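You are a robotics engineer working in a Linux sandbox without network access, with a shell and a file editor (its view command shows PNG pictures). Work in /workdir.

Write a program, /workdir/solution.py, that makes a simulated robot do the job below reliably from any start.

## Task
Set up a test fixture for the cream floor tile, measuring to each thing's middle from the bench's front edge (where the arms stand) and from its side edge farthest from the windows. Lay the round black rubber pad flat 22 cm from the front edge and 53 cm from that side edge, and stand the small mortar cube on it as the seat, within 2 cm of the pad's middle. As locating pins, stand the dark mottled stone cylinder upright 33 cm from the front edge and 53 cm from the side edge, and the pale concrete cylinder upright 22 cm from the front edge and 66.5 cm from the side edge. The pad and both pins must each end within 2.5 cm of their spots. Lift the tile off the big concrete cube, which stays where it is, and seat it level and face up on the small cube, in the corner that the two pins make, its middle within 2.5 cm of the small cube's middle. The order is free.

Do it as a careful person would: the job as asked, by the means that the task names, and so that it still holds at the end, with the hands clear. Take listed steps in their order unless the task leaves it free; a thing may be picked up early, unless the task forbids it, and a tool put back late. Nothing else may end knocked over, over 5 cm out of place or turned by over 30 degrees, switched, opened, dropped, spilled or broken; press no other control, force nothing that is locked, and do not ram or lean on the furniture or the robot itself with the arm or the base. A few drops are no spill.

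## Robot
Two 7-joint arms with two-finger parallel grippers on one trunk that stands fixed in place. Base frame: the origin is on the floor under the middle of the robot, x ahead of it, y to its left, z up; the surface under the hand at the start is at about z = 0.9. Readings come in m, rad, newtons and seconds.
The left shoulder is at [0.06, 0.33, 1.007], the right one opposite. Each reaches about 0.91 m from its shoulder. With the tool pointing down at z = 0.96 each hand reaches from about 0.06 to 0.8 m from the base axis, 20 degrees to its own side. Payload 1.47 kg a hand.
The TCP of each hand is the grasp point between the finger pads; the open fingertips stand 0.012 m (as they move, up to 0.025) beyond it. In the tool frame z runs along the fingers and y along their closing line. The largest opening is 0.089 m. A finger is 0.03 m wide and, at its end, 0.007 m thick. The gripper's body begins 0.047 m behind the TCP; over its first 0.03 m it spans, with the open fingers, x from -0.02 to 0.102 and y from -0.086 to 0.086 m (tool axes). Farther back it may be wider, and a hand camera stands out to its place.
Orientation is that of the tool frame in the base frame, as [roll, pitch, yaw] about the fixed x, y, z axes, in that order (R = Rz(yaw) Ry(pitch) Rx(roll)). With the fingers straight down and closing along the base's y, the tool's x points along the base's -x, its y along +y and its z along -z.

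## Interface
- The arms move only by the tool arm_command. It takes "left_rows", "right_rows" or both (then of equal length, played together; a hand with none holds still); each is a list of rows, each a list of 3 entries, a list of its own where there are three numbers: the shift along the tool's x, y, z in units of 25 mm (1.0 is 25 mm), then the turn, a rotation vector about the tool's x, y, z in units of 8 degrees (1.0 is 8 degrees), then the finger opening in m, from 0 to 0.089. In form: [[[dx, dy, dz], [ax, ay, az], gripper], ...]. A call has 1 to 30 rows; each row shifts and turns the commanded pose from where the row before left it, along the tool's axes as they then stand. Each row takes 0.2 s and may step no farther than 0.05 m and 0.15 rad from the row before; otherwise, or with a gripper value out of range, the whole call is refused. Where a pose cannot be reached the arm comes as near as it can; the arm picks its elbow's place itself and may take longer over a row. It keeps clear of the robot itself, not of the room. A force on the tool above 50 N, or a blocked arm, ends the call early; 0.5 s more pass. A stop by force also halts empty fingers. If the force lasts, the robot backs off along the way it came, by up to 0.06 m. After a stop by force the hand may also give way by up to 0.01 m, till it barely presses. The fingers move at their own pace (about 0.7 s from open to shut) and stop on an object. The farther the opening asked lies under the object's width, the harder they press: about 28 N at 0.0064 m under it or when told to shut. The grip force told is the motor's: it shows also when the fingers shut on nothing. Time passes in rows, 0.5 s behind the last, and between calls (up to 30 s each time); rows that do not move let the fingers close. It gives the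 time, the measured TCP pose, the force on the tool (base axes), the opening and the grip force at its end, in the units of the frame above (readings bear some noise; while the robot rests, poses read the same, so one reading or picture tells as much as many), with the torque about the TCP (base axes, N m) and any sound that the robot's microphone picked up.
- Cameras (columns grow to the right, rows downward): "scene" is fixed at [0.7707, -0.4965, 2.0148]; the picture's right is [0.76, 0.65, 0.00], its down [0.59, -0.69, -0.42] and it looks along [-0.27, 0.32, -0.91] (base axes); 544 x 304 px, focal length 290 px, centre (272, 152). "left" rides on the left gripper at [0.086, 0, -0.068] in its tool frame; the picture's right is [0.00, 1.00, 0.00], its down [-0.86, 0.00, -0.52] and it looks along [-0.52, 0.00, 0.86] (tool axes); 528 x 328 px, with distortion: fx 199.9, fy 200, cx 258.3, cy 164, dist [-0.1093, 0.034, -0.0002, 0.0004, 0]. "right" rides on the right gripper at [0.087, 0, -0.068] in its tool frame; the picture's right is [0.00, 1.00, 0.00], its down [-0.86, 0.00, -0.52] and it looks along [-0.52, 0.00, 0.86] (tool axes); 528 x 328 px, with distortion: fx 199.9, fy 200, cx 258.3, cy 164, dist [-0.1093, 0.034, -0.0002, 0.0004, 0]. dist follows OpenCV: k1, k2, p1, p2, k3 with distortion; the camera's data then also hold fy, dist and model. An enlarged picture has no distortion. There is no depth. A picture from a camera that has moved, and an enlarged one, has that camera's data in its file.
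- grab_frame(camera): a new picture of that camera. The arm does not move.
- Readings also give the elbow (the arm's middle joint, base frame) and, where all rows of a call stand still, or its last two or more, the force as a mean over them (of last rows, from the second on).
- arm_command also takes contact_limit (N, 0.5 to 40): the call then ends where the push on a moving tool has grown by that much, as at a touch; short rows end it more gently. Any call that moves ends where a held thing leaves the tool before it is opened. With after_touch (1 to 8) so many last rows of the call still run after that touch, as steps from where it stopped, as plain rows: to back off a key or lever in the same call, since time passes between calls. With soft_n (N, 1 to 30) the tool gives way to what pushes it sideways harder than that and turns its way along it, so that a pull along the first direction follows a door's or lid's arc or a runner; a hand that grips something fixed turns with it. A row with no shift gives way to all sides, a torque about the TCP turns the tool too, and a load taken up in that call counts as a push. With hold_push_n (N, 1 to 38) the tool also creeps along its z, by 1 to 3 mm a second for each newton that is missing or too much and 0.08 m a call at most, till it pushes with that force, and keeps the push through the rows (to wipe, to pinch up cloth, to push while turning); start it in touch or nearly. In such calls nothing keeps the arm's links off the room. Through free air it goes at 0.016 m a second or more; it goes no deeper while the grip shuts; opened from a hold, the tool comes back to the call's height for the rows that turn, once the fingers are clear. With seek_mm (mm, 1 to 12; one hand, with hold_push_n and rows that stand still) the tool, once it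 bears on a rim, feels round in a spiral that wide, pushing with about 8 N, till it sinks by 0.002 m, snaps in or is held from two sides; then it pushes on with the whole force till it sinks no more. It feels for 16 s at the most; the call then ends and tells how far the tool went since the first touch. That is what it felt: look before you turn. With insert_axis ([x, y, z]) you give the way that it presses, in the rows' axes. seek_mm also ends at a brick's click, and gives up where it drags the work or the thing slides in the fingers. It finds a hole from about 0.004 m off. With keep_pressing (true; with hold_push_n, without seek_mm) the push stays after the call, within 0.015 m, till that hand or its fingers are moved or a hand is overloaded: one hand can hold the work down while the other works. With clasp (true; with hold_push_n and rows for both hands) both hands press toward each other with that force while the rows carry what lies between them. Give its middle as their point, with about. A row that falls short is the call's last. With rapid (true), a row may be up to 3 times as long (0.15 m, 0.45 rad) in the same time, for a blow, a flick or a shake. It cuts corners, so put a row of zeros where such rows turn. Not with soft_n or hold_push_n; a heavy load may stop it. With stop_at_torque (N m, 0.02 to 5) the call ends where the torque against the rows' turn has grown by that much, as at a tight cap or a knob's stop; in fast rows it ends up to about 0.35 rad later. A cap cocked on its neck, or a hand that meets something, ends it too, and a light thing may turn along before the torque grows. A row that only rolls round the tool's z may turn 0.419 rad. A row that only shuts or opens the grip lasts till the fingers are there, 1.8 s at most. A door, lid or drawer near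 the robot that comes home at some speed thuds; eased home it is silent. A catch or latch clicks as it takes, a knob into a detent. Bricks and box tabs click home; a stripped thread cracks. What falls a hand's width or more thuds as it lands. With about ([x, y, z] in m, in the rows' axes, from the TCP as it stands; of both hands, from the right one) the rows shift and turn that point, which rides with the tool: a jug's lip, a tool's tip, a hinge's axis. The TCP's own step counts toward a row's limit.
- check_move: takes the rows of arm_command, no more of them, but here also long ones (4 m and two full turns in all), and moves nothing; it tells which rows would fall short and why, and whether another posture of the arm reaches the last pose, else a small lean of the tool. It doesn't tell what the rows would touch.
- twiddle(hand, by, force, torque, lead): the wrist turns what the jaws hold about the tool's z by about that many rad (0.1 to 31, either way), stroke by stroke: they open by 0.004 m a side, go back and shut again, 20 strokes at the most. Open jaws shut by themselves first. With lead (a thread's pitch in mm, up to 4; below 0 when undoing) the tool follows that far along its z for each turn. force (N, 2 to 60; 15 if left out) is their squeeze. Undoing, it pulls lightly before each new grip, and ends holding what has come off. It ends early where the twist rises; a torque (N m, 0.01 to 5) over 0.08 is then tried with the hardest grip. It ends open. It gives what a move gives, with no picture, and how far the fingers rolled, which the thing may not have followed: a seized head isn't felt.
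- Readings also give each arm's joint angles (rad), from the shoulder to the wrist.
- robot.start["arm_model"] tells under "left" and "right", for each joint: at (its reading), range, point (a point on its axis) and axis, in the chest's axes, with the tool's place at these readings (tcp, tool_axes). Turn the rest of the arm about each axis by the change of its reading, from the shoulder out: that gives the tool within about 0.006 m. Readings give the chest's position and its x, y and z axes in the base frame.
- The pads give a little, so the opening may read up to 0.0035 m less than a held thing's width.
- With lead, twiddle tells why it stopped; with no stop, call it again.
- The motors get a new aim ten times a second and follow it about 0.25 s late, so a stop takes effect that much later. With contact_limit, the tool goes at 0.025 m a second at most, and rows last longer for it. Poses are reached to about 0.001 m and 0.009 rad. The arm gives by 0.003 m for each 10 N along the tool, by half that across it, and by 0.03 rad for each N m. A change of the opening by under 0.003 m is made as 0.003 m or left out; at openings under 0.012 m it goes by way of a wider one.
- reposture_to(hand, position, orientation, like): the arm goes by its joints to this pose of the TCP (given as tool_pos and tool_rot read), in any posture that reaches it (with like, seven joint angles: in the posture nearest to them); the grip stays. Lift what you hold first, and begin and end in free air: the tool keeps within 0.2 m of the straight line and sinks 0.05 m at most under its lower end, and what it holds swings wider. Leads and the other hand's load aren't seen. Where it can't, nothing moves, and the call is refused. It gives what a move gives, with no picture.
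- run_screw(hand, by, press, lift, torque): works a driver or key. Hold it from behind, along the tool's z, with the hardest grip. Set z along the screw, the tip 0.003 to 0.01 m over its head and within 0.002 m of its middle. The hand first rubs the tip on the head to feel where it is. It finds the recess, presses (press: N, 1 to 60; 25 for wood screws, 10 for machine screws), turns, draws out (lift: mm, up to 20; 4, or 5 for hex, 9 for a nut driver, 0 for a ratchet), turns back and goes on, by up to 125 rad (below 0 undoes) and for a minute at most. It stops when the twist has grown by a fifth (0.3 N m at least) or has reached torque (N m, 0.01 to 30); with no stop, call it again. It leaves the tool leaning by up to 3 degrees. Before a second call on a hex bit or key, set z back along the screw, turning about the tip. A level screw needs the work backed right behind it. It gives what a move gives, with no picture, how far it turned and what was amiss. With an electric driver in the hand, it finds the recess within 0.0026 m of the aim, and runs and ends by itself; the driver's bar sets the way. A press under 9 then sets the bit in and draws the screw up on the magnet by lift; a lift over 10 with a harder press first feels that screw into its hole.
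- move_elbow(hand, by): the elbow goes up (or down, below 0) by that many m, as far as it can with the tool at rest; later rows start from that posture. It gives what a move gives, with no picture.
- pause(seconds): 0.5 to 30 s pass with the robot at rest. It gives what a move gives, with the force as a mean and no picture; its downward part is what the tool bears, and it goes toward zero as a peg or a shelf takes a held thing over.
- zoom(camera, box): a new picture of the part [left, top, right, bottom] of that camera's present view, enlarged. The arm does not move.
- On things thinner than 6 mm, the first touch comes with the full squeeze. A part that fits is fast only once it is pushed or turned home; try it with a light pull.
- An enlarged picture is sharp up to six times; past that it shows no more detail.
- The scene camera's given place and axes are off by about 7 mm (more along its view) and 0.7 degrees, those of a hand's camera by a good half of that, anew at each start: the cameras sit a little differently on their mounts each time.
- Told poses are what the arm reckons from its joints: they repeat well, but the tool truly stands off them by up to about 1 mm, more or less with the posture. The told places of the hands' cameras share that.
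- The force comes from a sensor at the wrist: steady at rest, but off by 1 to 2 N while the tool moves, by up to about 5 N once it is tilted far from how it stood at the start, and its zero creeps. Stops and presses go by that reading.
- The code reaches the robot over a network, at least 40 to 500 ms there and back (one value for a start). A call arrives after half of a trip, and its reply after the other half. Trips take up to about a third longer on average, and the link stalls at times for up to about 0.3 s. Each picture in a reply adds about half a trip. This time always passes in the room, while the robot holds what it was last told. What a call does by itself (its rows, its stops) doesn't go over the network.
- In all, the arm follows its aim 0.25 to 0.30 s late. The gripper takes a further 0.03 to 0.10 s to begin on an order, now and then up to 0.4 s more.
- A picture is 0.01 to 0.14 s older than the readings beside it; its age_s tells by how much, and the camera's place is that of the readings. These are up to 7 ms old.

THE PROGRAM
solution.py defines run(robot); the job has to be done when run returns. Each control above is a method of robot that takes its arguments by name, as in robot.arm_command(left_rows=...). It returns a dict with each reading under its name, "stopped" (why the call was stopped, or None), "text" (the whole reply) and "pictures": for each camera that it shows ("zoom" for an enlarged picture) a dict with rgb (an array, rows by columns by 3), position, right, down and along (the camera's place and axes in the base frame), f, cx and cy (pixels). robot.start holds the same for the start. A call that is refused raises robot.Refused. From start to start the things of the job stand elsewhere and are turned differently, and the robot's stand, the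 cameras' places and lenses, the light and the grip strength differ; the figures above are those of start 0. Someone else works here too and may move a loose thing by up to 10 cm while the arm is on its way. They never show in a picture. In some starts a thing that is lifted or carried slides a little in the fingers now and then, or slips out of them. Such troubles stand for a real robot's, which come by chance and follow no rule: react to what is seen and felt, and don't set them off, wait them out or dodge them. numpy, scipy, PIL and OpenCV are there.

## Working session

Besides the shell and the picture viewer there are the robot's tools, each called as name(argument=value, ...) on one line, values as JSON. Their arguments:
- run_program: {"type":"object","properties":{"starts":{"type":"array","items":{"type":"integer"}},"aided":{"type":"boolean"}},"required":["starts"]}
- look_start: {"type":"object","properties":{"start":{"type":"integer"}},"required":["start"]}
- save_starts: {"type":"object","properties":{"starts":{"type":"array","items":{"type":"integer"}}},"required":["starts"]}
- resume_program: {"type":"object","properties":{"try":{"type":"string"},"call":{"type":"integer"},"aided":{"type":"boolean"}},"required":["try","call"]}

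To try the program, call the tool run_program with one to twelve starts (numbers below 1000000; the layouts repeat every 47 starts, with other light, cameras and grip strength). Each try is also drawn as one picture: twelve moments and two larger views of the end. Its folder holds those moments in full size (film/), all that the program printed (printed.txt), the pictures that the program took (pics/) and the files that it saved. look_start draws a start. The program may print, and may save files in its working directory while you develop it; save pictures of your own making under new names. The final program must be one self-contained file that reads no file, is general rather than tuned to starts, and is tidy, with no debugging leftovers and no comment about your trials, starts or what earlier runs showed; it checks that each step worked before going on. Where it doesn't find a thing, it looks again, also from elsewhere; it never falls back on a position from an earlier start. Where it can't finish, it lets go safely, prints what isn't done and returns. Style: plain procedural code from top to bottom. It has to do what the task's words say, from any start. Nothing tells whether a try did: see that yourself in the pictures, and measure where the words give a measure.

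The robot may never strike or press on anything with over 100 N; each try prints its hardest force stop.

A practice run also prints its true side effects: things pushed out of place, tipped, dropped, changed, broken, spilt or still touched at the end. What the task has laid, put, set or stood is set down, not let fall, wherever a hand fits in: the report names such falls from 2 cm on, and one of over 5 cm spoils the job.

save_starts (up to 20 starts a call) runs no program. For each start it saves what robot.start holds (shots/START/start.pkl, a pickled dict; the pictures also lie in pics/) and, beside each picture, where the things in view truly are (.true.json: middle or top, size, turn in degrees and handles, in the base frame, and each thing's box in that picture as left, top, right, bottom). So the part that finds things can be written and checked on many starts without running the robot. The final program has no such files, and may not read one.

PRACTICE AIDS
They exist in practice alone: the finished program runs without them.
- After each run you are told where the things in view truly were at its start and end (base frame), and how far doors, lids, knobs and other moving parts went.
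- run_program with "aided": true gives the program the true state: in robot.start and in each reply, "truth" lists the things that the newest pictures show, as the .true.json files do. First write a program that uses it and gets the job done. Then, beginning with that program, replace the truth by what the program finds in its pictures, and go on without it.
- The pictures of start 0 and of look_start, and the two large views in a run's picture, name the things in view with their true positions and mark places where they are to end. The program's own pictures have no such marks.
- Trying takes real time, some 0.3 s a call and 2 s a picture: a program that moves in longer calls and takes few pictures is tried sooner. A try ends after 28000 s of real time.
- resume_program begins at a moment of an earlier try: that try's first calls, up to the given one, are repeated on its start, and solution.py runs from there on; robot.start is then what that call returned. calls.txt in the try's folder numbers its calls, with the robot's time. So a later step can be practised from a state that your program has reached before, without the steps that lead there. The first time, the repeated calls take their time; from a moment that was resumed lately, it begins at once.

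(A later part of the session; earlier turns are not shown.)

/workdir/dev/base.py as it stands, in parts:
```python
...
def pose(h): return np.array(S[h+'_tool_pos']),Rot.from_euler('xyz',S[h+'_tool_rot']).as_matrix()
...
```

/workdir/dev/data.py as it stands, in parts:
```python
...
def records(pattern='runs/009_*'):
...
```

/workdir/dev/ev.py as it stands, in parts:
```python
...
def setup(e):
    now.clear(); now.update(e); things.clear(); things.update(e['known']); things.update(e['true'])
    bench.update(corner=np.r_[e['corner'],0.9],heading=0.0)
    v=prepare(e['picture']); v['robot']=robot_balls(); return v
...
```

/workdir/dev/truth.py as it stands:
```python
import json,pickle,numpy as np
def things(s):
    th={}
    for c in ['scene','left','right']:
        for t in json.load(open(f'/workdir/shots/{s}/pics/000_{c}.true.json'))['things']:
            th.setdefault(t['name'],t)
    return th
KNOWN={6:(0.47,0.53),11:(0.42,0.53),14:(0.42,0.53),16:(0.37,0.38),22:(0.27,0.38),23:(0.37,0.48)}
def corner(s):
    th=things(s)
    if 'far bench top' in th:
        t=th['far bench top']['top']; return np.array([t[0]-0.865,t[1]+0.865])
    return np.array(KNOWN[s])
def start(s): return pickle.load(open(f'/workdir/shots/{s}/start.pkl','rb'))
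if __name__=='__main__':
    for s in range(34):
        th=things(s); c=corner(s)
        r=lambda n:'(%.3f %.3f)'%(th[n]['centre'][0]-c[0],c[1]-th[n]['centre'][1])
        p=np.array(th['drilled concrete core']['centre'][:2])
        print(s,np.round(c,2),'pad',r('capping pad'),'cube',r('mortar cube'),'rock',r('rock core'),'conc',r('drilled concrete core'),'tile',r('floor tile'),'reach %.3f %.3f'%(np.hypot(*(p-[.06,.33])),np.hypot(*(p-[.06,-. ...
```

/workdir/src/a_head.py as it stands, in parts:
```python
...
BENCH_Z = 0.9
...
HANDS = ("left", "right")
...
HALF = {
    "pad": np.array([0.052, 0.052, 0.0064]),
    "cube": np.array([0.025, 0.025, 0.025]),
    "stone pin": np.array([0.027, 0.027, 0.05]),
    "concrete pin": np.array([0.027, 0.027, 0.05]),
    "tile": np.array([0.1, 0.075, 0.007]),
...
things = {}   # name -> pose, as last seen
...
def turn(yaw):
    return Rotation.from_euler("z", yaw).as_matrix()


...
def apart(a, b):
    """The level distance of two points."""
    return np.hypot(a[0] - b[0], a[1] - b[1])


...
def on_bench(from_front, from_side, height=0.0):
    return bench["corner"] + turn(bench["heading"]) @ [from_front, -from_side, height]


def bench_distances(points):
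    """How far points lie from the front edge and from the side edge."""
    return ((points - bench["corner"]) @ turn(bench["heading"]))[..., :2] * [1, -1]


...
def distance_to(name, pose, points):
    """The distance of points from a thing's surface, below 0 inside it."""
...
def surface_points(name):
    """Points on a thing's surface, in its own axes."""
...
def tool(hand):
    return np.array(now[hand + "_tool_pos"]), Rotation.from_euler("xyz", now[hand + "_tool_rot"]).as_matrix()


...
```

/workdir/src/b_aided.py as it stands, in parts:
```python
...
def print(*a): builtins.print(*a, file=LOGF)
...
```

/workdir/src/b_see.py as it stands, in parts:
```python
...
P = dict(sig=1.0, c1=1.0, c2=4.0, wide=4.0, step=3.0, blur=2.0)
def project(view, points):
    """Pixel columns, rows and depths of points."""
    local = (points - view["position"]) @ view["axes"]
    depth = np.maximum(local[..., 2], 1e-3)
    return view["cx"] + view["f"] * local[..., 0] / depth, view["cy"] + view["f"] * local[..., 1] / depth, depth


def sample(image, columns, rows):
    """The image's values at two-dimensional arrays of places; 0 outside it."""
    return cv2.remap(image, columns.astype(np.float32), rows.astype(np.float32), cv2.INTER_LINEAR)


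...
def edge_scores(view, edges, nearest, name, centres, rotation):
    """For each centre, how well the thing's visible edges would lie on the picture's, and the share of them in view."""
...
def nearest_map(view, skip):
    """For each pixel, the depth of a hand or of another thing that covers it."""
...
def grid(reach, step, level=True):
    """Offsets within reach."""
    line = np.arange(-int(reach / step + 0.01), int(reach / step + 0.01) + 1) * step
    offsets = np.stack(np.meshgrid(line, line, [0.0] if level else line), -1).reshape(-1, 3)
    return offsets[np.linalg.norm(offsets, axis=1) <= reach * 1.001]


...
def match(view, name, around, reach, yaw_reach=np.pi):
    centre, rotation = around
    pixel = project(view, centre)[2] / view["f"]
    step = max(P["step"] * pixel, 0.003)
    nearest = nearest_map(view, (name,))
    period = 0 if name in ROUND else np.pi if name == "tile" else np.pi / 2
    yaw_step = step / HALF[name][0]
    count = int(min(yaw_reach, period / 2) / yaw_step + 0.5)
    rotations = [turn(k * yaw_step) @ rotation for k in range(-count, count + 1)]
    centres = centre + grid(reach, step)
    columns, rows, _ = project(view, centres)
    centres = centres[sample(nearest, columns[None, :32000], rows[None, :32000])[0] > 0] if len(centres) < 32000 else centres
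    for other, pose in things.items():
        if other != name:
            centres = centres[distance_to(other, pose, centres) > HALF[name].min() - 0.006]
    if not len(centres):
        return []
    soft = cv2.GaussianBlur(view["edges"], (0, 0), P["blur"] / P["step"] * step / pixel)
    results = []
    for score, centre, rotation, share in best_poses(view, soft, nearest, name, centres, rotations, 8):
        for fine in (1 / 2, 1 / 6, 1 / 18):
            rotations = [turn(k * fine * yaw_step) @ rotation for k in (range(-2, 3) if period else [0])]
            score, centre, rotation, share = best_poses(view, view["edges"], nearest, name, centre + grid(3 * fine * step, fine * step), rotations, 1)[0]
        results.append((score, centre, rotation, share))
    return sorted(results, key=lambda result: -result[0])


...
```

```bash
cd /workdir && sed -i 's/step = max(P\["step"\] \* pixel, 0.003)/step = np.clip(P["step"] * pixel, 0.003, 0.005)/' src/b_see.py && cat > dev/ev3.py <<'EOF'
exec(open('/workdir/dev/ev.py').read().split("if __name__")[0])
for a in sys.argv[2:]:
    k,x=a.split('='); P[k]=float(x)
ims=[]
for e in data.records(sys.argv[1]):
    if not e['id'].endswith('#0'): continue
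    v=setup(e); true=dict(things); things.clear(); img=np.clip(v['rgb'],0,255).astype(np.uint8)
    for n in ('pad','stone pin','tile','concrete pin','cube'):
        t=time.time(); tp=true[n]
        c=on_bench(0.35,0.55,tp[0][2]-0.9)
        res=match(v,n,(c,turn(np.pi/2)),0.5,0.4 if n=='tile' else np.pi)
        res=[r for r in res if bench_distances(r[1]).min()>0]
        good=[r for r in res if apart(r[1],tp[0])<0.03]; bad=[r for r in res if apart(r[1],tp[0])>=0.03]
        print(e['id'],'%-12s'%n,'MISS' if not good else '%.2f %s'%(good[0][0],((good[0][1]-tp[0])[:2]*1000).round()),[('%.2f'%b[0],min(true,key=lambda k:apart(true[k][0],b[1])) if min(apart(true[k][0],b[1]) for k in true)<0.1 else b[1][:2].round(2)) for b in bad[:2]],'%.1f'%(time.time()-t))
        things[n]=(good[0][1],good[0][2]) if good else tp
EOF
python3 dev/ev3.py 'runs/009_*'
```

```text
009_start0#0 pad          0.75 [-6.  7.] [('0.36', 'concrete pin'), ('0.35', 'concrete pin')] 0.1
009_start0#0 stone pin    0.61 [-7.  9.] [('0.54', 'concrete pin'), ('0.36', 'concrete pin')] 0.1
009_start0#0 tile         0.59 [-7. 10.] [('0.38', 'tile'), ('0.35', 'tile')] 0.4
009_start0#0 concrete pin 0.54 [-10.   7.] [('0.20', 'tile'), ('0.20', 'pad')] 0.2
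009_start0#0 cube         0.35 [-7.  9.] [('0.38', 'tile'), ('0.37', 'tile')] 0.5
009_start13#0 pad          0.78 [21. -1.] [('0.32', 'stone pin'), ('0.30', 'cube')] 0.1
009_start13#0 stone pin    0.64 [18.  1.] [('0.61', 'concrete pin'), ('0.34', 'concrete pin')] 0.2
009_start13#0 tile         0.59 [14. -3.] [] 0.4
009_start13#0 concrete pin 0.61 [17. -3.] [('0.33', 'tile'), ('0.27', 'pad')] 0.2
009_start13#0 cube         0.38 [20.  1.] [('0.43', 'tile'), ('0.42', array([ 0.68, -0.43]))] 0.4
009_start14#0 pad          0.77 [-11.   1.] [('0.31', 'cube'), ('0.30', 'cube')] 0.0
009_start14#0 stone pin    0.57 [-9.  2.] [('0.45', 'concrete pin'), ('0.32', 'cube')] 0.1
009_start14#0 tile         0.49 [-7.  1.] [('0.43', array([ 0.49, -0.13])), ('0.42', 'tile')] 0.3
009_start14#0 concrete pin 0.53 [-8.  4.] [('0.32', 'cube'), ('0.30', 'cube')] 0.1
009_start14#0 cube         0.44 [-10.   1.] [('0.35', 'stone pin'), ('0.34', 'stone pin')] 0.4
009_start16#0 pad          0.79 [ 9. -8.] [('0.36', 'concrete pin'), ('0.36', 'cube')] 0.1
009_start16#0 stone pin    0.47 [ 6. -5.] [('0.49', 'concrete pin'), ('0.49', 'concrete pin')] 0.1
009_start16#0 tile         0.53 [ 2. -6.] [] 0.4
009_start16#0 concrete pin 0.49 [ 4. -8.] [('0.32', 'cube'), ('0.31', 'pad')] 0.2
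009_start16#0 cube         0.39 [ 7. -8.] [('0.50', 'tile'), ('0.50', 'tile')] 0.3
009_start22#0 pad          0.75 [ 6. 13.] [('0.30', 'tile'), ('0.28', 'stone pin')] 0.0
009_start22#0 stone pin    0.54 [ 3. 13.] [('0.62', 'concrete pin'), ('0.39', 'concrete pin')] 0.1
009_start22#0 tile         0.47 [ 2. 14.] [('0.30', 'tile')] 0.3
009_start22#0 concrete pin 0.62 [2. 9.] [('0.29', 'concrete pin'), ('0.28', 'cube')] 0.1
009_start22#0 cube         0.43 [ 4. 11.] [('0.27', 'tile'), ('0.25', array([ 0.47, -0.6 ]))] 0.3
009_start25#0 pad          0.78 [1. 2.] [('0.31', 'tile'), ('0.29', 'stone pin')] 0.0
009_start25#0 stone pin    0.64 [-1.  1.] [('0.65', 'concrete pin'), ('0.57', 'concrete pin')] 0.1
009_start25#0 tile         0.50 [-2.  1.] [('0.31', 'tile')] 0.3
009_start25#0 concrete pin 0.65 [-3.  1.] [('0.32', 'concrete pin'), ('0.32', 'cube')] 0.1
009_start25#0 cube         0.48 [-1.  0.] [('0.33', 'tile'), ('0.26', array([ 0.65, -0.46]))] 0.2
009_start26#0 pad          0.76 [ 2. 14.] [('0.34', 'cube'), ('0.33', 'cube')] 0.0
009_start26#0 stone pin    0.58 [-0. 16.] [('0.48', 'concrete pin'), ('0.44', 'concrete pin')] 0.1
009_start26#0 tile         0.47 [-2. 16.] [('0.31', 'tile')] 0.4
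009_start26#0 concrete pin 0.48 [-4. 13.] [('0.27', 'cube'), ('0.24', 'tile')] 0.1
009_start26#0 cube         0.37 [-0. 15.] [('0.43', 'tile'), ('0.37', 'tile')] 0.3
009_start29#0 pad          0.79 [4. 8.] [('0.31', 'cube'), ('0.30', 'cube')] 0.0
009_start29#0 stone pin    0.59 [3. 7.] [('0.59', 'concrete pin'), ('0.36', 'concrete pin')] 0.1
009_start29#0 tile         0.55 [2. 6.] [] 0.3
009_start29#0 concrete pin 0.59 [5. 7.] [('0.32', 'cube'), ('0.28', 'cube')] 0.1
009_start29#0 cube         0.54 [3. 8.] [('0.40', array([ 0.68, -0.39])), ('0.40', array([ 0.68, -0.39]))] 0.3
009_start32#0 pad          0.77 [-3. 16.] [('0.33', 'stone pin'), ('0.29', 'cube')] 0.1
009_start32#0 stone pin    0.63 [-2. 17.] [('0.57', 'concrete pin'), ('0.42', 'concrete pin')] 0.2
009_start32#0 tile         0.60 [ 2. 17.] [] 0.4
009_start32#0 concrete pin 0.57 [ 1. 22.] [('0.30', 'concrete pin'), ('0.28', 'cube')] 0.2
009_start32#0 cube         0.38 [-3. 20.] [('0.39', 'tile'), ('0.39', 'tile')] 0.4
009_start4#0 pad          0.81 [ 3. 16.] [('0.41', 'cube'), ('0.40', 'cube')] 0.1
009_start4#0 stone pin    0.52 [-1. 17.] [('0.61', 'concrete pin'), ('0.58', 'concrete pin')] 0.2
009_start4#0 tile         0.60 [-10.  13.] [] 0.4
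009_start4#0 concrete pin 0.61 [-12.   9.] [('0.34', 'concrete pin'), ('0.34', 'cube')] 0.1
009_start4#0 cube         0.43 [ 3. 10.] [('0.39', 'tile'), ('0.37', 'tile')] 0.4
009_start5#0 pad          0.78 [2. 1.] [('0.34', 'cube'), ('0.32', 'cube')] 0.1
009_start5#0 stone pin    0.71 [2. 3.] [('0.62', 'concrete pin'), ('0.42', 'concrete pin')] 0.2
009_start5#0 tile         0.55 [2. 4.] [('0.37', 'tile')] 0.4
009_start5#0 concrete pin 0.62 [1. 4.] [('0.32', 'concrete pin'), ('0.31', 'tile')] 0.2
009_start5#0 cube         0.42 [3. 2.] [('0.39', 'tile'), ('0.38', 'tile')] 0.4
009_start6#0 pad          0.80 [17. -5.] [('0.29', 'cube'), ('0.28', 'cube')] 0.1
009_start6#0 stone pin    0.62 [15. -3.] [('0.60', 'concrete pin'), ('0.40', 'concrete pin')] 0.1
009_start6#0 tile         0.46 [10. -1.] [] 0.4
009_start6#0 concrete pin 0.60 [ 9. -3.] [('0.34', 'cube'), ('0.34', 'concrete pin')] 0.1
009_start6#0 cube         0.44 [15. -4.] [('0.32', array([ 0.73, -0.42])), ('0.31', 'tile')] 0.3
```

```bash
cd /workdir && cat >> src/b_see.py <<'EOF'


def shade(view, nearest, name, pose):
    """The thing's brightness as a share of the bench's round about it."""
    inner = pose[0] + 0.7 * surface_points(name) @ pose[1].T
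    around = np.r_[pose[0][:2], BENCH_Z] + grid(HALF[name][0] + 0.13, 0.01)
    around = around[(bench_distances(around).min(1) > 0) & (distance_to(name, pose, around) > 0.04)]
    levels = []
    for points in (inner, around):
        columns, rows, depth = project(view, points[None])
        levels.append(sample(view["brightness"], columns, rows)[sample(nearest, columns, rows) > depth - 0.01])
    return np.median(levels[0]) / np.median(levels[1]) if min(map(len, levels)) else np.nan
EOF
cat > dev/ev4.py <<'EOF'
exec(open('/workdir/dev/ev.py').read().split("if __name__")[0])
import collections
out=collections.defaultdict(list)
for e in data.records(sys.argv[1]):
    v=setup(e)
    for n,tp in e['true'].items():
        nm=nearest_map(v,(n,))
        sh=edge_scores(v,v['edges'],nm,n,tp[0][None],tp[1])[1][0]
        if sh<0.7: continue
        res=match(v,n,tp,0.025,0.05)
        if res: out[n,e['kind'] in HANDS].append((shade(v,nm,n,res[0][1:3]),e['id']))
for k in sorted(out):
    a=sorted(x for x in out[k] if np.isfinite(x[0])); print(k,len(a),np.percentile([x[0] for x in a],[0,2,10,50,90,98,100]).round(2),a[0][1],a[-1][1])
EOF
python3 dev/ev4.py 'runs/009_*'
```

```text
('block', False) 12 [0.87 0.87 0.88 0.89 0.9  0.91 0.91] 009_start22#30 009_start0#18
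('block', True) 29 [0.42 0.43 0.45 0.56 1.07 1.11 1.12] 009_start26#25 009_start14#21
('concrete pin', False) 50 [0.57 0.58 0.63 0.76 0.82 0.83 0.84] 009_start5#23 009_start26#35
('concrete pin', True) 54 [0.63 0.67 0.7  0.75 0.82 1.15 1.22] 009_start22#37 009_start22#31
('cube', False) 25 [0.83 0.83 0.85 0.89 0.91 0.92 0.92] 009_start32#0 009_start29#1
('cube', True) 122 [0.28 0.3  0.72 0.85 0.9  0.93 0.93] 009_start22#31 009_start16#15
('pad', False) 22 [0.25 0.26 0.26 0.26 0.28 0.28 0.28] 009_start16#1 009_start25#0
('pad', True) 151 [0.13 0.15 0.22 0.27 0.29 0.33 0.36] 009_start4#19 009_start13#20
('stone pin', False) 47 [0.51 0.52 0.53 0.56 0.6  0.62 0.63] 009_start29#23 009_start0#1
('stone pin', True) 107 [0.39 0.43 0.48 0.56 0.63 0.65 0.66] 009_start26#16 009_start16#5
('tile', False) 66 [1.01 1.01 1.02 1.03 1.05 1.06 1.06] 009_start4#20 009_start22#0
('tile', True) 61 [0.59 0.63 0.69 1.01 1.1  1.13 1.16] 009_start22#28 009_start5#21
```

```bash
cd /workdir && cat > dev/ev4.py <<'EOF'
exec(open('/workdir/dev/ev.py').read().split("if __name__")[0])
import collections
def shade2(view, nearest, name, pose):
    points=surface_points(name)@pose[1].T
    top=points[points[:,2]>points[:,2].max()-0.005]
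    inner=pose[0]+np.vstack([top*[k,k,1] for k in (0.25,0.5,0.75)])
    around = np.r_[pose[0][:2], BENCH_Z] + grid(HALF[name][0] + 0.13, 0.01)
    around = around[(bench_distances(around).min(1) > 0) & (distance_to(name, pose, around) > 0.04)]
    levels = []
    for points in (inner, around):
        columns, rows, depth = project(view, points[None])
        levels.append(sample(view["rgb"], columns, rows)[sample(nearest, columns, rows) > depth - 0.01])
    if not min(map(len,levels)): return np.full(3,np.nan)
    r=levels[0].mean(0)/np.median(levels[1],0)
    return np.array([r.mean(),r[0]/r[1],r[2]/r[1]])
out=collections.defaultdict(list)
for e in data.records(sys.argv[1]):
    v=setup(e)
    if e['kind']=='left' and abs(tool('left')[1][2,2])<0.2: continue
    for n,tp in e['true'].items():
        nm=nearest_map(v,(n,))
        sh=edge_scores(v,v['edges'],nm,n,tp[0][None],tp[1])[1][0]
        if sh<0.7: continue
        res=match(v,n,tp,0.025,0.05)
        if res: out[n,e['kind'] in HANDS].append((shade2(v,nm,n,res[0][1:3]),e['id'],res[0][0]))
for k in sorted(out):
    a=[x for x in out[k] if np.isfinite(x[0][0])]
    print(k,len(a),'score',np.percentile([x[2] for x in a],[0,2,10,50]).round(2),min(a,key=lambda x:x[2])[1])
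    for c in range(3):
        a.sort(key=lambda x:x[0][c]); print('    ',np.percentile([x[0][c] for x in a],[0,2,10,50,90,98,100]).round(3),a[0][1],a[-1][1])
EOF
python3 dev/ev4.py 'runs/009_*'
```

```text
('block', False) 12 score [0.44 0.45 0.47 0.51] 009_start32#24
     [0.889 0.89  0.891 0.901 0.907 0.911 0.912] 009_start22#30 009_start6#24
     [1.012 1.012 1.013 1.015 1.016 1.017 1.017] 009_start25#27 009_start22#30
     [0.973 0.973 0.973 0.974 0.977 0.977 0.977] 009_start6#24 009_start26#27
('block', True) 6 score [0.19 0.19 0.2  0.46] 009_start29#5
     [0.871 0.876 0.896 0.924 1.024 1.027 1.027] 009_start22#36 009_start29#5
     [1.007 1.007 1.008 1.011 1.013 1.013 1.013] 009_start14#29 009_start29#5
     [0.978 0.978 0.981 0.985 0.991 0.992 0.993] 009_start22#36 009_start29#5
('concrete pin', False) 50 score [0.36 0.4  0.44 0.54] 009_start26#34
     [0.767 0.773 0.789 0.82  0.84  0.85  0.856] 009_start29#2 009_start26#35
     [1.01  1.011 1.013 1.016 1.017 1.018 1.018] 009_start25#0 009_start5#24
     [0.959 0.959 0.96  0.963 0.968 0.97  0.971] 009_start22#2 009_start14#26
('concrete pin', True) 51 score [0.35 0.36 0.39 0.52] 009_start5#28
     [0.721 0.723 0.754 0.802 0.827 0.837 0.849] 009_start26#31 009_start32#32
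     [1.007 1.008 1.011 1.013 1.016 1.018 1.018] 009_start25#31 009_start5#5
     [0.955 0.958 0.96  0.964 0.968 0.969 0.969] 009_start6#28 009_start0#24
('cube', False) 25 score [0.35 0.36 0.38 0.45] 009_start0#0
     [0.866 0.871 0.876 0.896 0.915 0.921 0.921] 009_start4#0 009_start29#1
     [1.011 1.011 1.011 1.014 1.017 1.017 1.017] 009_start5#1 009_start16#1
     [0.966 0.967 0.97  0.972 0.974 0.975 0.976] 009_start6#1 009_start25#1
('cube', True) 120 score [0.09 0.09 0.37 0.48] 009_start6#30
     [0.813 0.828 0.852 0.883 0.931 1.128 1.155] 009_start0#13 009_start4#24
     [1.006 1.009 1.011 1.014 1.016 1.017 1.018] 009_start16#10 009_start14#15
     [0.965 0.966 0.969 0.971 0.975 0.989 0.992] 009_start22#13 009_start5#30
('pad', False) 22 score [0.64 0.64 0.65 0.76] 009_start16#1
     [0.249 0.25  0.253 0.258 0.273 0.278 0.281] 009_start26#1 009_start25#0
     [0.991 0.992 0.995 1.003 1.006 1.013 1.016] 009_start26#1 009_start6#0
     [1.062 1.062 1.063 1.067 1.072 1.075 1.076] 009_start4#0 009_start26#1
('pad', True) 140 score [0.4  0.41 0.47 0.64] 009_start26#13
     [0.197 0.219 0.251 0.268 0.3   0.334 0.479] 009_start16#17 009_start13#20
     [0.978 0.982 0.988 0.997 1.006 1.01  1.012] 009_start16#13 009_start4#10
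     [0.979 1.014 1.051 1.063 1.07  1.078 1.086] 009_start13#20 009_start25#6
('stone pin', False) 47 score [0.45 0.46 0.5  0.57] 009_start16#1
     [0.545 0.546 0.55  0.563 0.579 0.582 0.585] 009_start4#20 009_start26#35
     [1.021 1.022 1.024 1.027 1.033 1.035 1.039] 009_start26#0 009_start6#31
     [1.018 1.02  1.021 1.025 1.031 1.034 1.041] 009_start5#31 009_start16#1
('stone pin', True) 105 score [0.35 0.35 0.38 0.53] 009_start4#7
     [0.503 0.517 0.54  0.57  0.598 0.63  0.755] 009_start4#7 009_start26#21
     [1.014 1.017 1.021 1.025 1.029 1.032 1.036] 009_start26#21 009_start6#30
     [1.018 1.02  1.022 1.027 1.034 1.038 1.04 ] 009_start5#6 009_start14#5
('tile', False) 66 score [0.4  0.41 0.46 0.56] 009_start22#3
     [1.004 1.008 1.015 1.029 1.043 1.051 1.053] 009_start4#20 009_start6#23
     [1.004 1.005 1.01  1.013 1.015 1.017 1.019] 009_start4#20 009_start13#23
     [0.985 0.986 0.988 0.99  0.995 0.997 0.997] 009_start26#34 009_start29#23
('tile', True) 26 score [0.27 0.29 0.34 0.46] 009_start0#23
     [1.001 1.002 1.005 1.015 1.033 1.034 1.034] 009_start14#5 009_start32#33
     [1.003 1.004 1.005 1.008 1.012 1.014 1.014] 009_start25#33 009_start0#5
     [0.988 0.989 0.991 0.993 0.995 0.996 0.997] 009_start0#5 009_start32#32
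```

```bash
cd /workdir && for s in 16 22 29; do echo "--- $s"; cat runs/009_start$s/printed.txt | tail -2; tail -12 runs/009_start$s/log.txt | cut -c1-200; python3 - <<EOF
import pickle,numpy as np
np.set_printoptions(precision=3,suppress=True)
e=pickle.load(open('runs/009_start$s/log.pkl','rb'))[-1]
c=e['bench']['corner']; print(c,{n:((p[0]-c)*[1,-1,1]).round(3).tolist() for n,p in e['known'].items()})
print([ (t['name'],t.get('centre'),t['size'],t['yaw']) for t in pickle.load(open('runs/009_start$s/log.pkl','rb'))[5]['truth'] if 'tray' in t['name'] or 'concrete cube' in t['name']])
EOF
done; python3 dev/truth.py
```

```text
--- 16
TROUBLE no free way for the tile
   t120.8 right [ 0.578  -0.2312  1.1398] err [-0.  0. -0.] 0.1 F [-0.5, 0.0, 0.2] o 0.0717 0.1  
   t123.3 right [ 0.2807 -0.5993  1.25  ] err [1. 1. 0.] 0.2 F [-0.1, 0.1, 0.2] o 0.0717 0.1  
   t125.7 right [ 0.2799 -0.5998  1.25  ]  F [-0.3, 0.0, -0.1] o 0.0884 0.1  
tile clear [0.058 0.058 0.021 0.021]
   t128.0 left [0.2802 0.6002 1.1402] err [-1.  1.  0.] 0.0 F [0.0, 0.0, -0.2] o 0.0887 0.1  
   t131.8 left [ 0.4792 -0.3116  1.147 ] err [ 0. -0.  0.] 0.2 F [0.2, -0.3, -0.8] o 0.0887 0.1  
      true tile ([0.519, -0.49, 1.007], -90.0, 0)
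   t134.0 left [ 0.4854 -0.3405  1.0076] err [-0.  0.  1.] 0.2 F [0.2, -0.1, -0.1] o 0.036 0.1  
      true tile ([0.519, -0.49, 1.007], -90.0, 0)
      true tile ([0.519, -0.49, 1.007], -90.0, 0)
   t138.2 left [ 0.5004 -0.4093  1.0073] err [-0. -0.  0.] 0.2 F [0.4, -0.3, -0.1] o 0.036 0.0  
   t141.1 left [ 0.5007 -0.4099  1.0069]  F [0.5, -1.3, 0.0] o 0.0139 21.9  
[0.37 0.38 0.9 ] {'pad': [0.241, 0.606, 0.006], 'cube': [0.239, 0.606, 0.038], 'stone pin': [0.33, 0.53, 0.05], 'concrete pin': [0.409, 0.408, 0.05], 'tile': [0.149, 0.87, 0.107], 'block': [0.149, 0.87, 0.05]}
[]
--- 22
TROUBLE no free way for the concrete pin
   t242.9 right [ 0.5361 -0.2918  1.0085]  F [-0.4, 1.0, -0.7] o 0.0716 0.1  
   t244.9 right [ 0.5031 -0.3842  1.0777] err [ 1. -0. -0.] 0.3 F [-0.3, 0.9, -0.6] o 0.0716 0.2  
      true concrete pin ([0.547, -0.267, 0.95], 180.0, 0)
== concrete pin error 0.0193
   t248.1 right [ 0.5472 -0.2661  1.0971] err [0. 1. 0.] 0.4 F [0.1, -0.1, -0.1] o 0.0888 0.0  
      true concrete pin ([0.547, -0.267, 0.95], 180.0, 0)
   t249.9 right [ 0.5476 -0.2675  1.0363] err [ 1. -1. -1.] 0.3 F [-0.1, 0.1, -0.1] o 0.0888 0.1  
      true concrete pin ([0.547, -0.267, 0.95], 180.0, 0)
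plan concrete pin right [ 0.547 -0.267  0.977] [ 0.54  -0.285  0.977] lean 0.0 [90. 80.]
   t251.0 right [ 0.5473 -0.2671  1.0374] err [ 0. -0.  0.] 0.3 F [0.3, -0.1, 0.0] o 0.0888 0.0  
   t254.2 right [ 0.5462 -0.2669  0.9773] err [-1.  0.  0.] 0.4 F [-0.2, 0.1, 0.0] o 0.0884 0.1  
   t257.0 right [ 0.5461 -0.2667  0.9775]  F [-0.1, 0.1, 0.3] o 0.054 27.4  
[0.32 0.38 0.9 ] {'pad': [0.22, 0.526, 0.006], 'cube': [0.221, 0.526, 0.038], 'stone pin': [0.33, 0.53, 0.05], 'concrete pin': [0.227, 0.647, 0.05], 'tile': [0.219, 0.519, 0.07], 'block': [0.12, 0.87, 0.05]}
[('concrete cube', [0.44, -0.49, 0.95], [0.1, 0.1, 0.1], -90.0)]
--- 29
TROUBLE no free way for the concrete pin
   t161.3 left [0.2801 0.5996 1.25  ]  F [0.3, 0.0, -0.1] o 0.0885 0.0  
      true tile ([0.692, 0.05, 0.97], -90.0, 0)
== tile error 0.0000
== concrete pin error 0.3282
   t166.8 left [0.8201 0.1691 1.0621] err [-1. -2.  2.] 0.4 F [0.2, -0.6, 0.2] o 0.0885 0.0  
      true concrete pin ([0.915, 0.154, 0.95], 151.0, 0)
   t168.7 left [0.8654 0.1631 1.0216] err [-0.  0. -0.] 0.3 F [0.4, 0.0, 0.0] o 0.0885 0.0  
      true concrete pin ([0.915, 0.154, 0.95], 151.0, 0)
plan concrete pin left [0.9111 0.1547 0.9834] [ 0.69   -0.0811  0.9834] lean 50.0 [-10. -90.]
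   t169.8 left [0.8658 0.1625 1.0216] err [-0. -0. -0.] 0.4 F [0.5, -0.1, 0.2] o 0.0885 0.1  
   t172.9 left [0.9113 0.1554 0.9833] err [ 0.  1. -0.] 0.3 F [0.6, 0.1, 0.2] o 0.0885 0.0  
   t175.9 left [0.9111 0.1547 0.9836]  F [1.8, -0.5, 0.2] o 0.0537 27.7  
[0.47 0.58 0.9 ] {'pad': [0.221, 0.53, 0.006], 'cube': [0.222, 0.53, 0.038], 'stone pin': [0.329, 0.529, 0.05], 'concrete pin': [0.445, 0.426, 0.05], 'tile': [0.222, 0.53, 0.07], 'block': [0.157, 0.87, 0.05]}
[('concrete cube', [0.627, -0.29, 0.95], [0.1, 0.1, 0.1], -90.0)]
0 [0.27 0.38] pad (0.114 0.230) cube (0.223 0.298) rock (0.301 0.424) conc (0.645 0.652) tile (0.194 0.870) reach 1.046 0.857
1 [0.37 0.48] pad (0.110 0.212) cube (0.297 0.269) rock (0.184 0.345) conc (0.506 0.503) tile (0.202 0.870) reach 0.889 0.872
2 [0.27 0.38] pad (0.085 0.217) cube (0.260 0.272) rock (0.292 0.378) conc (0.570 0.531) tile (0.180 0.862) reach 0.916 0.800
3 [0.47 0.53] pad (0.111 0.212) cube (0.245 0.278) rock (0.072 0.332) conc (0.291 0.869) tile (0.149 0.870) reach 0.969 0.701
4 [0.32 0.53] pad (0.075 0.229) cube (0.286 0.293) rock (0.025 0.500) conc (0.576 0.838) tile (0.198 0.870) reach 1.052 0.836
5 [0.42 0.53] pad (0.065 0.237) cube (0.212 0.263) rock (0.138 0.400) conc (0.341 0.801) tile (0.180 0.851) reach 0.923 0.703
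6 [0.47 0.53] pad (0.100 0.227) cube (0.295 0.283) rock (0.071 0.397) conc (0.380 0.859) tile (0.201 0.870) reach 1.029 0.790
7 [0.37 0.58] pad (0.117 0.230) cube (0.233 0.285) rock (0.126 0.480) conc (0.476 0.703) tile (0.197 0.870) reach 0.907 0.813
8 [0.42 0.53] pad (0.079 0.234) cube (0.224 0.280) rock (0.030 0.468) conc (0.369 0.433) tile (0.144 0.870) reach 0.765 0.845
9 [0.27 0.38] pad (0.074 0.218) cube (0.246 0.275) rock (0.283 0.378) conc (0.640 0.660) tile (0.203 0.870) reach 1.046 0.851
10 [0.32 0.53] pad (0.119 0.230) cube (0.261 0.276) rock (0.114 0.556) conc (0.512 0.842) tile (0.199 0.870) reach 1.004 0.772
11 [0.42 0.53] pad (0.094 0.215) cube (0.236 0.280) rock (0.037 0.350) conc (0.381 0.627) tile (0.156 0.870) reach 0.855 0.777
12 [0.37 0.48] pad (0.100 0.230) cube (0.212 0.285) rock (0.036 0.344) conc (0.536 0.870) tile (0.180 0.870) reach 1.111 0.848
13 [0.42 0.53] pad (0.067 0.221) cube (0.227 0.265) rock (0.188 0.382) conc (0.516 0.772) tile (0.190 0.870) reach 1.046 0.880
14 [0.42 0.53] pad (0.113 0.238) cube (0.242 0.260) rock (0.038 0.526) conc (0.268 0.816) tile (0.151 0.870) reach 0.880 0.630
15 [0.37 0.58] pad (0.067 0.230) cube (0.239 0.271) rock (0.193 0.390) conc (0.408 0.619) tile (0.147 0.870) reach 0.807 0.775
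16 [0.37 0.38] pad (0.111 0.239) cube (0.236 0.300) rock (0.051 0.536) conc (0.409 0.408) tile (0.149 0.870) reach 0.803 0.780
17 [0.42 0.48] pad (0.100 0.212) cube (0.210 0.261) rock (0.107 0.569) conc (0.399 0.830) tile (0.180 0.852) reach 1.019 0.759
18 [0.42 0.48] pad (0.103 0.225) cube (0.236 0.286) rock (0.049 0.541) conc (0.420 0.476) tile (0.203 0.870) reach 0.845 0.849
19 [0.42 0.53] pad (0.095 0.229) cube (0.295 0.263) rock (0.062 0.587) conc (0.371 0.705) tile (0.202 0.870) reach 0.888 0.747
20 [0.42 0.48] pad (0.085 0.230) cube (0.245 0.293) rock (0.032 0.455) conc (0.327 0.747) tile (0.165 0.870) reach 0.910 0.690
21 [0.42 0.53] pad (0.091 0.233) cube (0.236 0.292) rock (0.073 0.570) conc (0.435 0.552) tile (0.144 0.870) reach 0.869 0.853
22 [0.27 0.38] pad (0.122 0.231) cube (0.224 0.265) rock (0.071 0.522) conc (0.631 0.581) tile (0.170 0.870) reach 0.995 0.851
23 [0.37 0.48] pad (0.119 0.214) cube (0.229 0.280) rock (0.194 0.417) conc (0.510 0.754) tile (0.149 0.870) reach 1.018 0.822
24 [0.42 0.53] pad (0.094 0.235) cube (0.227 0.300) rock (0.086 0.412) conc (0.425 0.863) tile (0.153 0.870) reach 1.028 0.785
25 [0.47 0.53] pad (0.098 0.245) cube (0.228 0.280) rock (0.078 0.565) conc (0.409 0.870) tile (0.148 0.870) reach 1.058 0.819
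26 [0.32 0.73] pad (0.091 0.243) cube (0.208 0.280) rock (0.062 0.563) conc (0.566 0.528) tile (0.149 0.870) reach 0.836 0.982
27 [0.37 0.58] pad (0.100 0.250) cube (0.238 0.293) rock (0.168 0.411) conc (0.419 0.885) tile (0.180 0.890) reach 0.967 0.729
28 [0.42 0.48] pad (0.075 0.230) cube (0.252 0.299) rock (0.172 0.277) conc (0.237 0.741) tile (0.155 0.870) reach 0.840 0.601
29 [0.47 0.58] pad (0.068 0.224) cube (0.228 0.264) rock (0.219 0.408) conc (0.445 0.426) tile (0.157 0.870) reach 0.873 0.982
30 [0.37 0.58] pad (0.071 0.212) cube (0.214 0.260) rock (0.137 0.375) conc (0.470 0.866) tile (0.161 0.870) reach 0.994 0.781
31 [0.37 0.58] pad (0.098 0.236) cube (0.237 0.262) rock (0.068 0.551) conc (0.537 0.660) tile (0.160 0.870) reach 0.941 0.883
32 [0.37 0.58] pad (0.085 0.248) cube (0.280 0.276) rock (0.111 0.491) conc (0.575 0.733) tile (0.180 0.870) reach 1.008 0.903
33 [0.37 0.53] pad (0.071 0.230) cube (0.214 0.269) rock (0.131 0.356) conc (0.540 0.733) tile (0.151 0.870) reach 1.003 0.859
```

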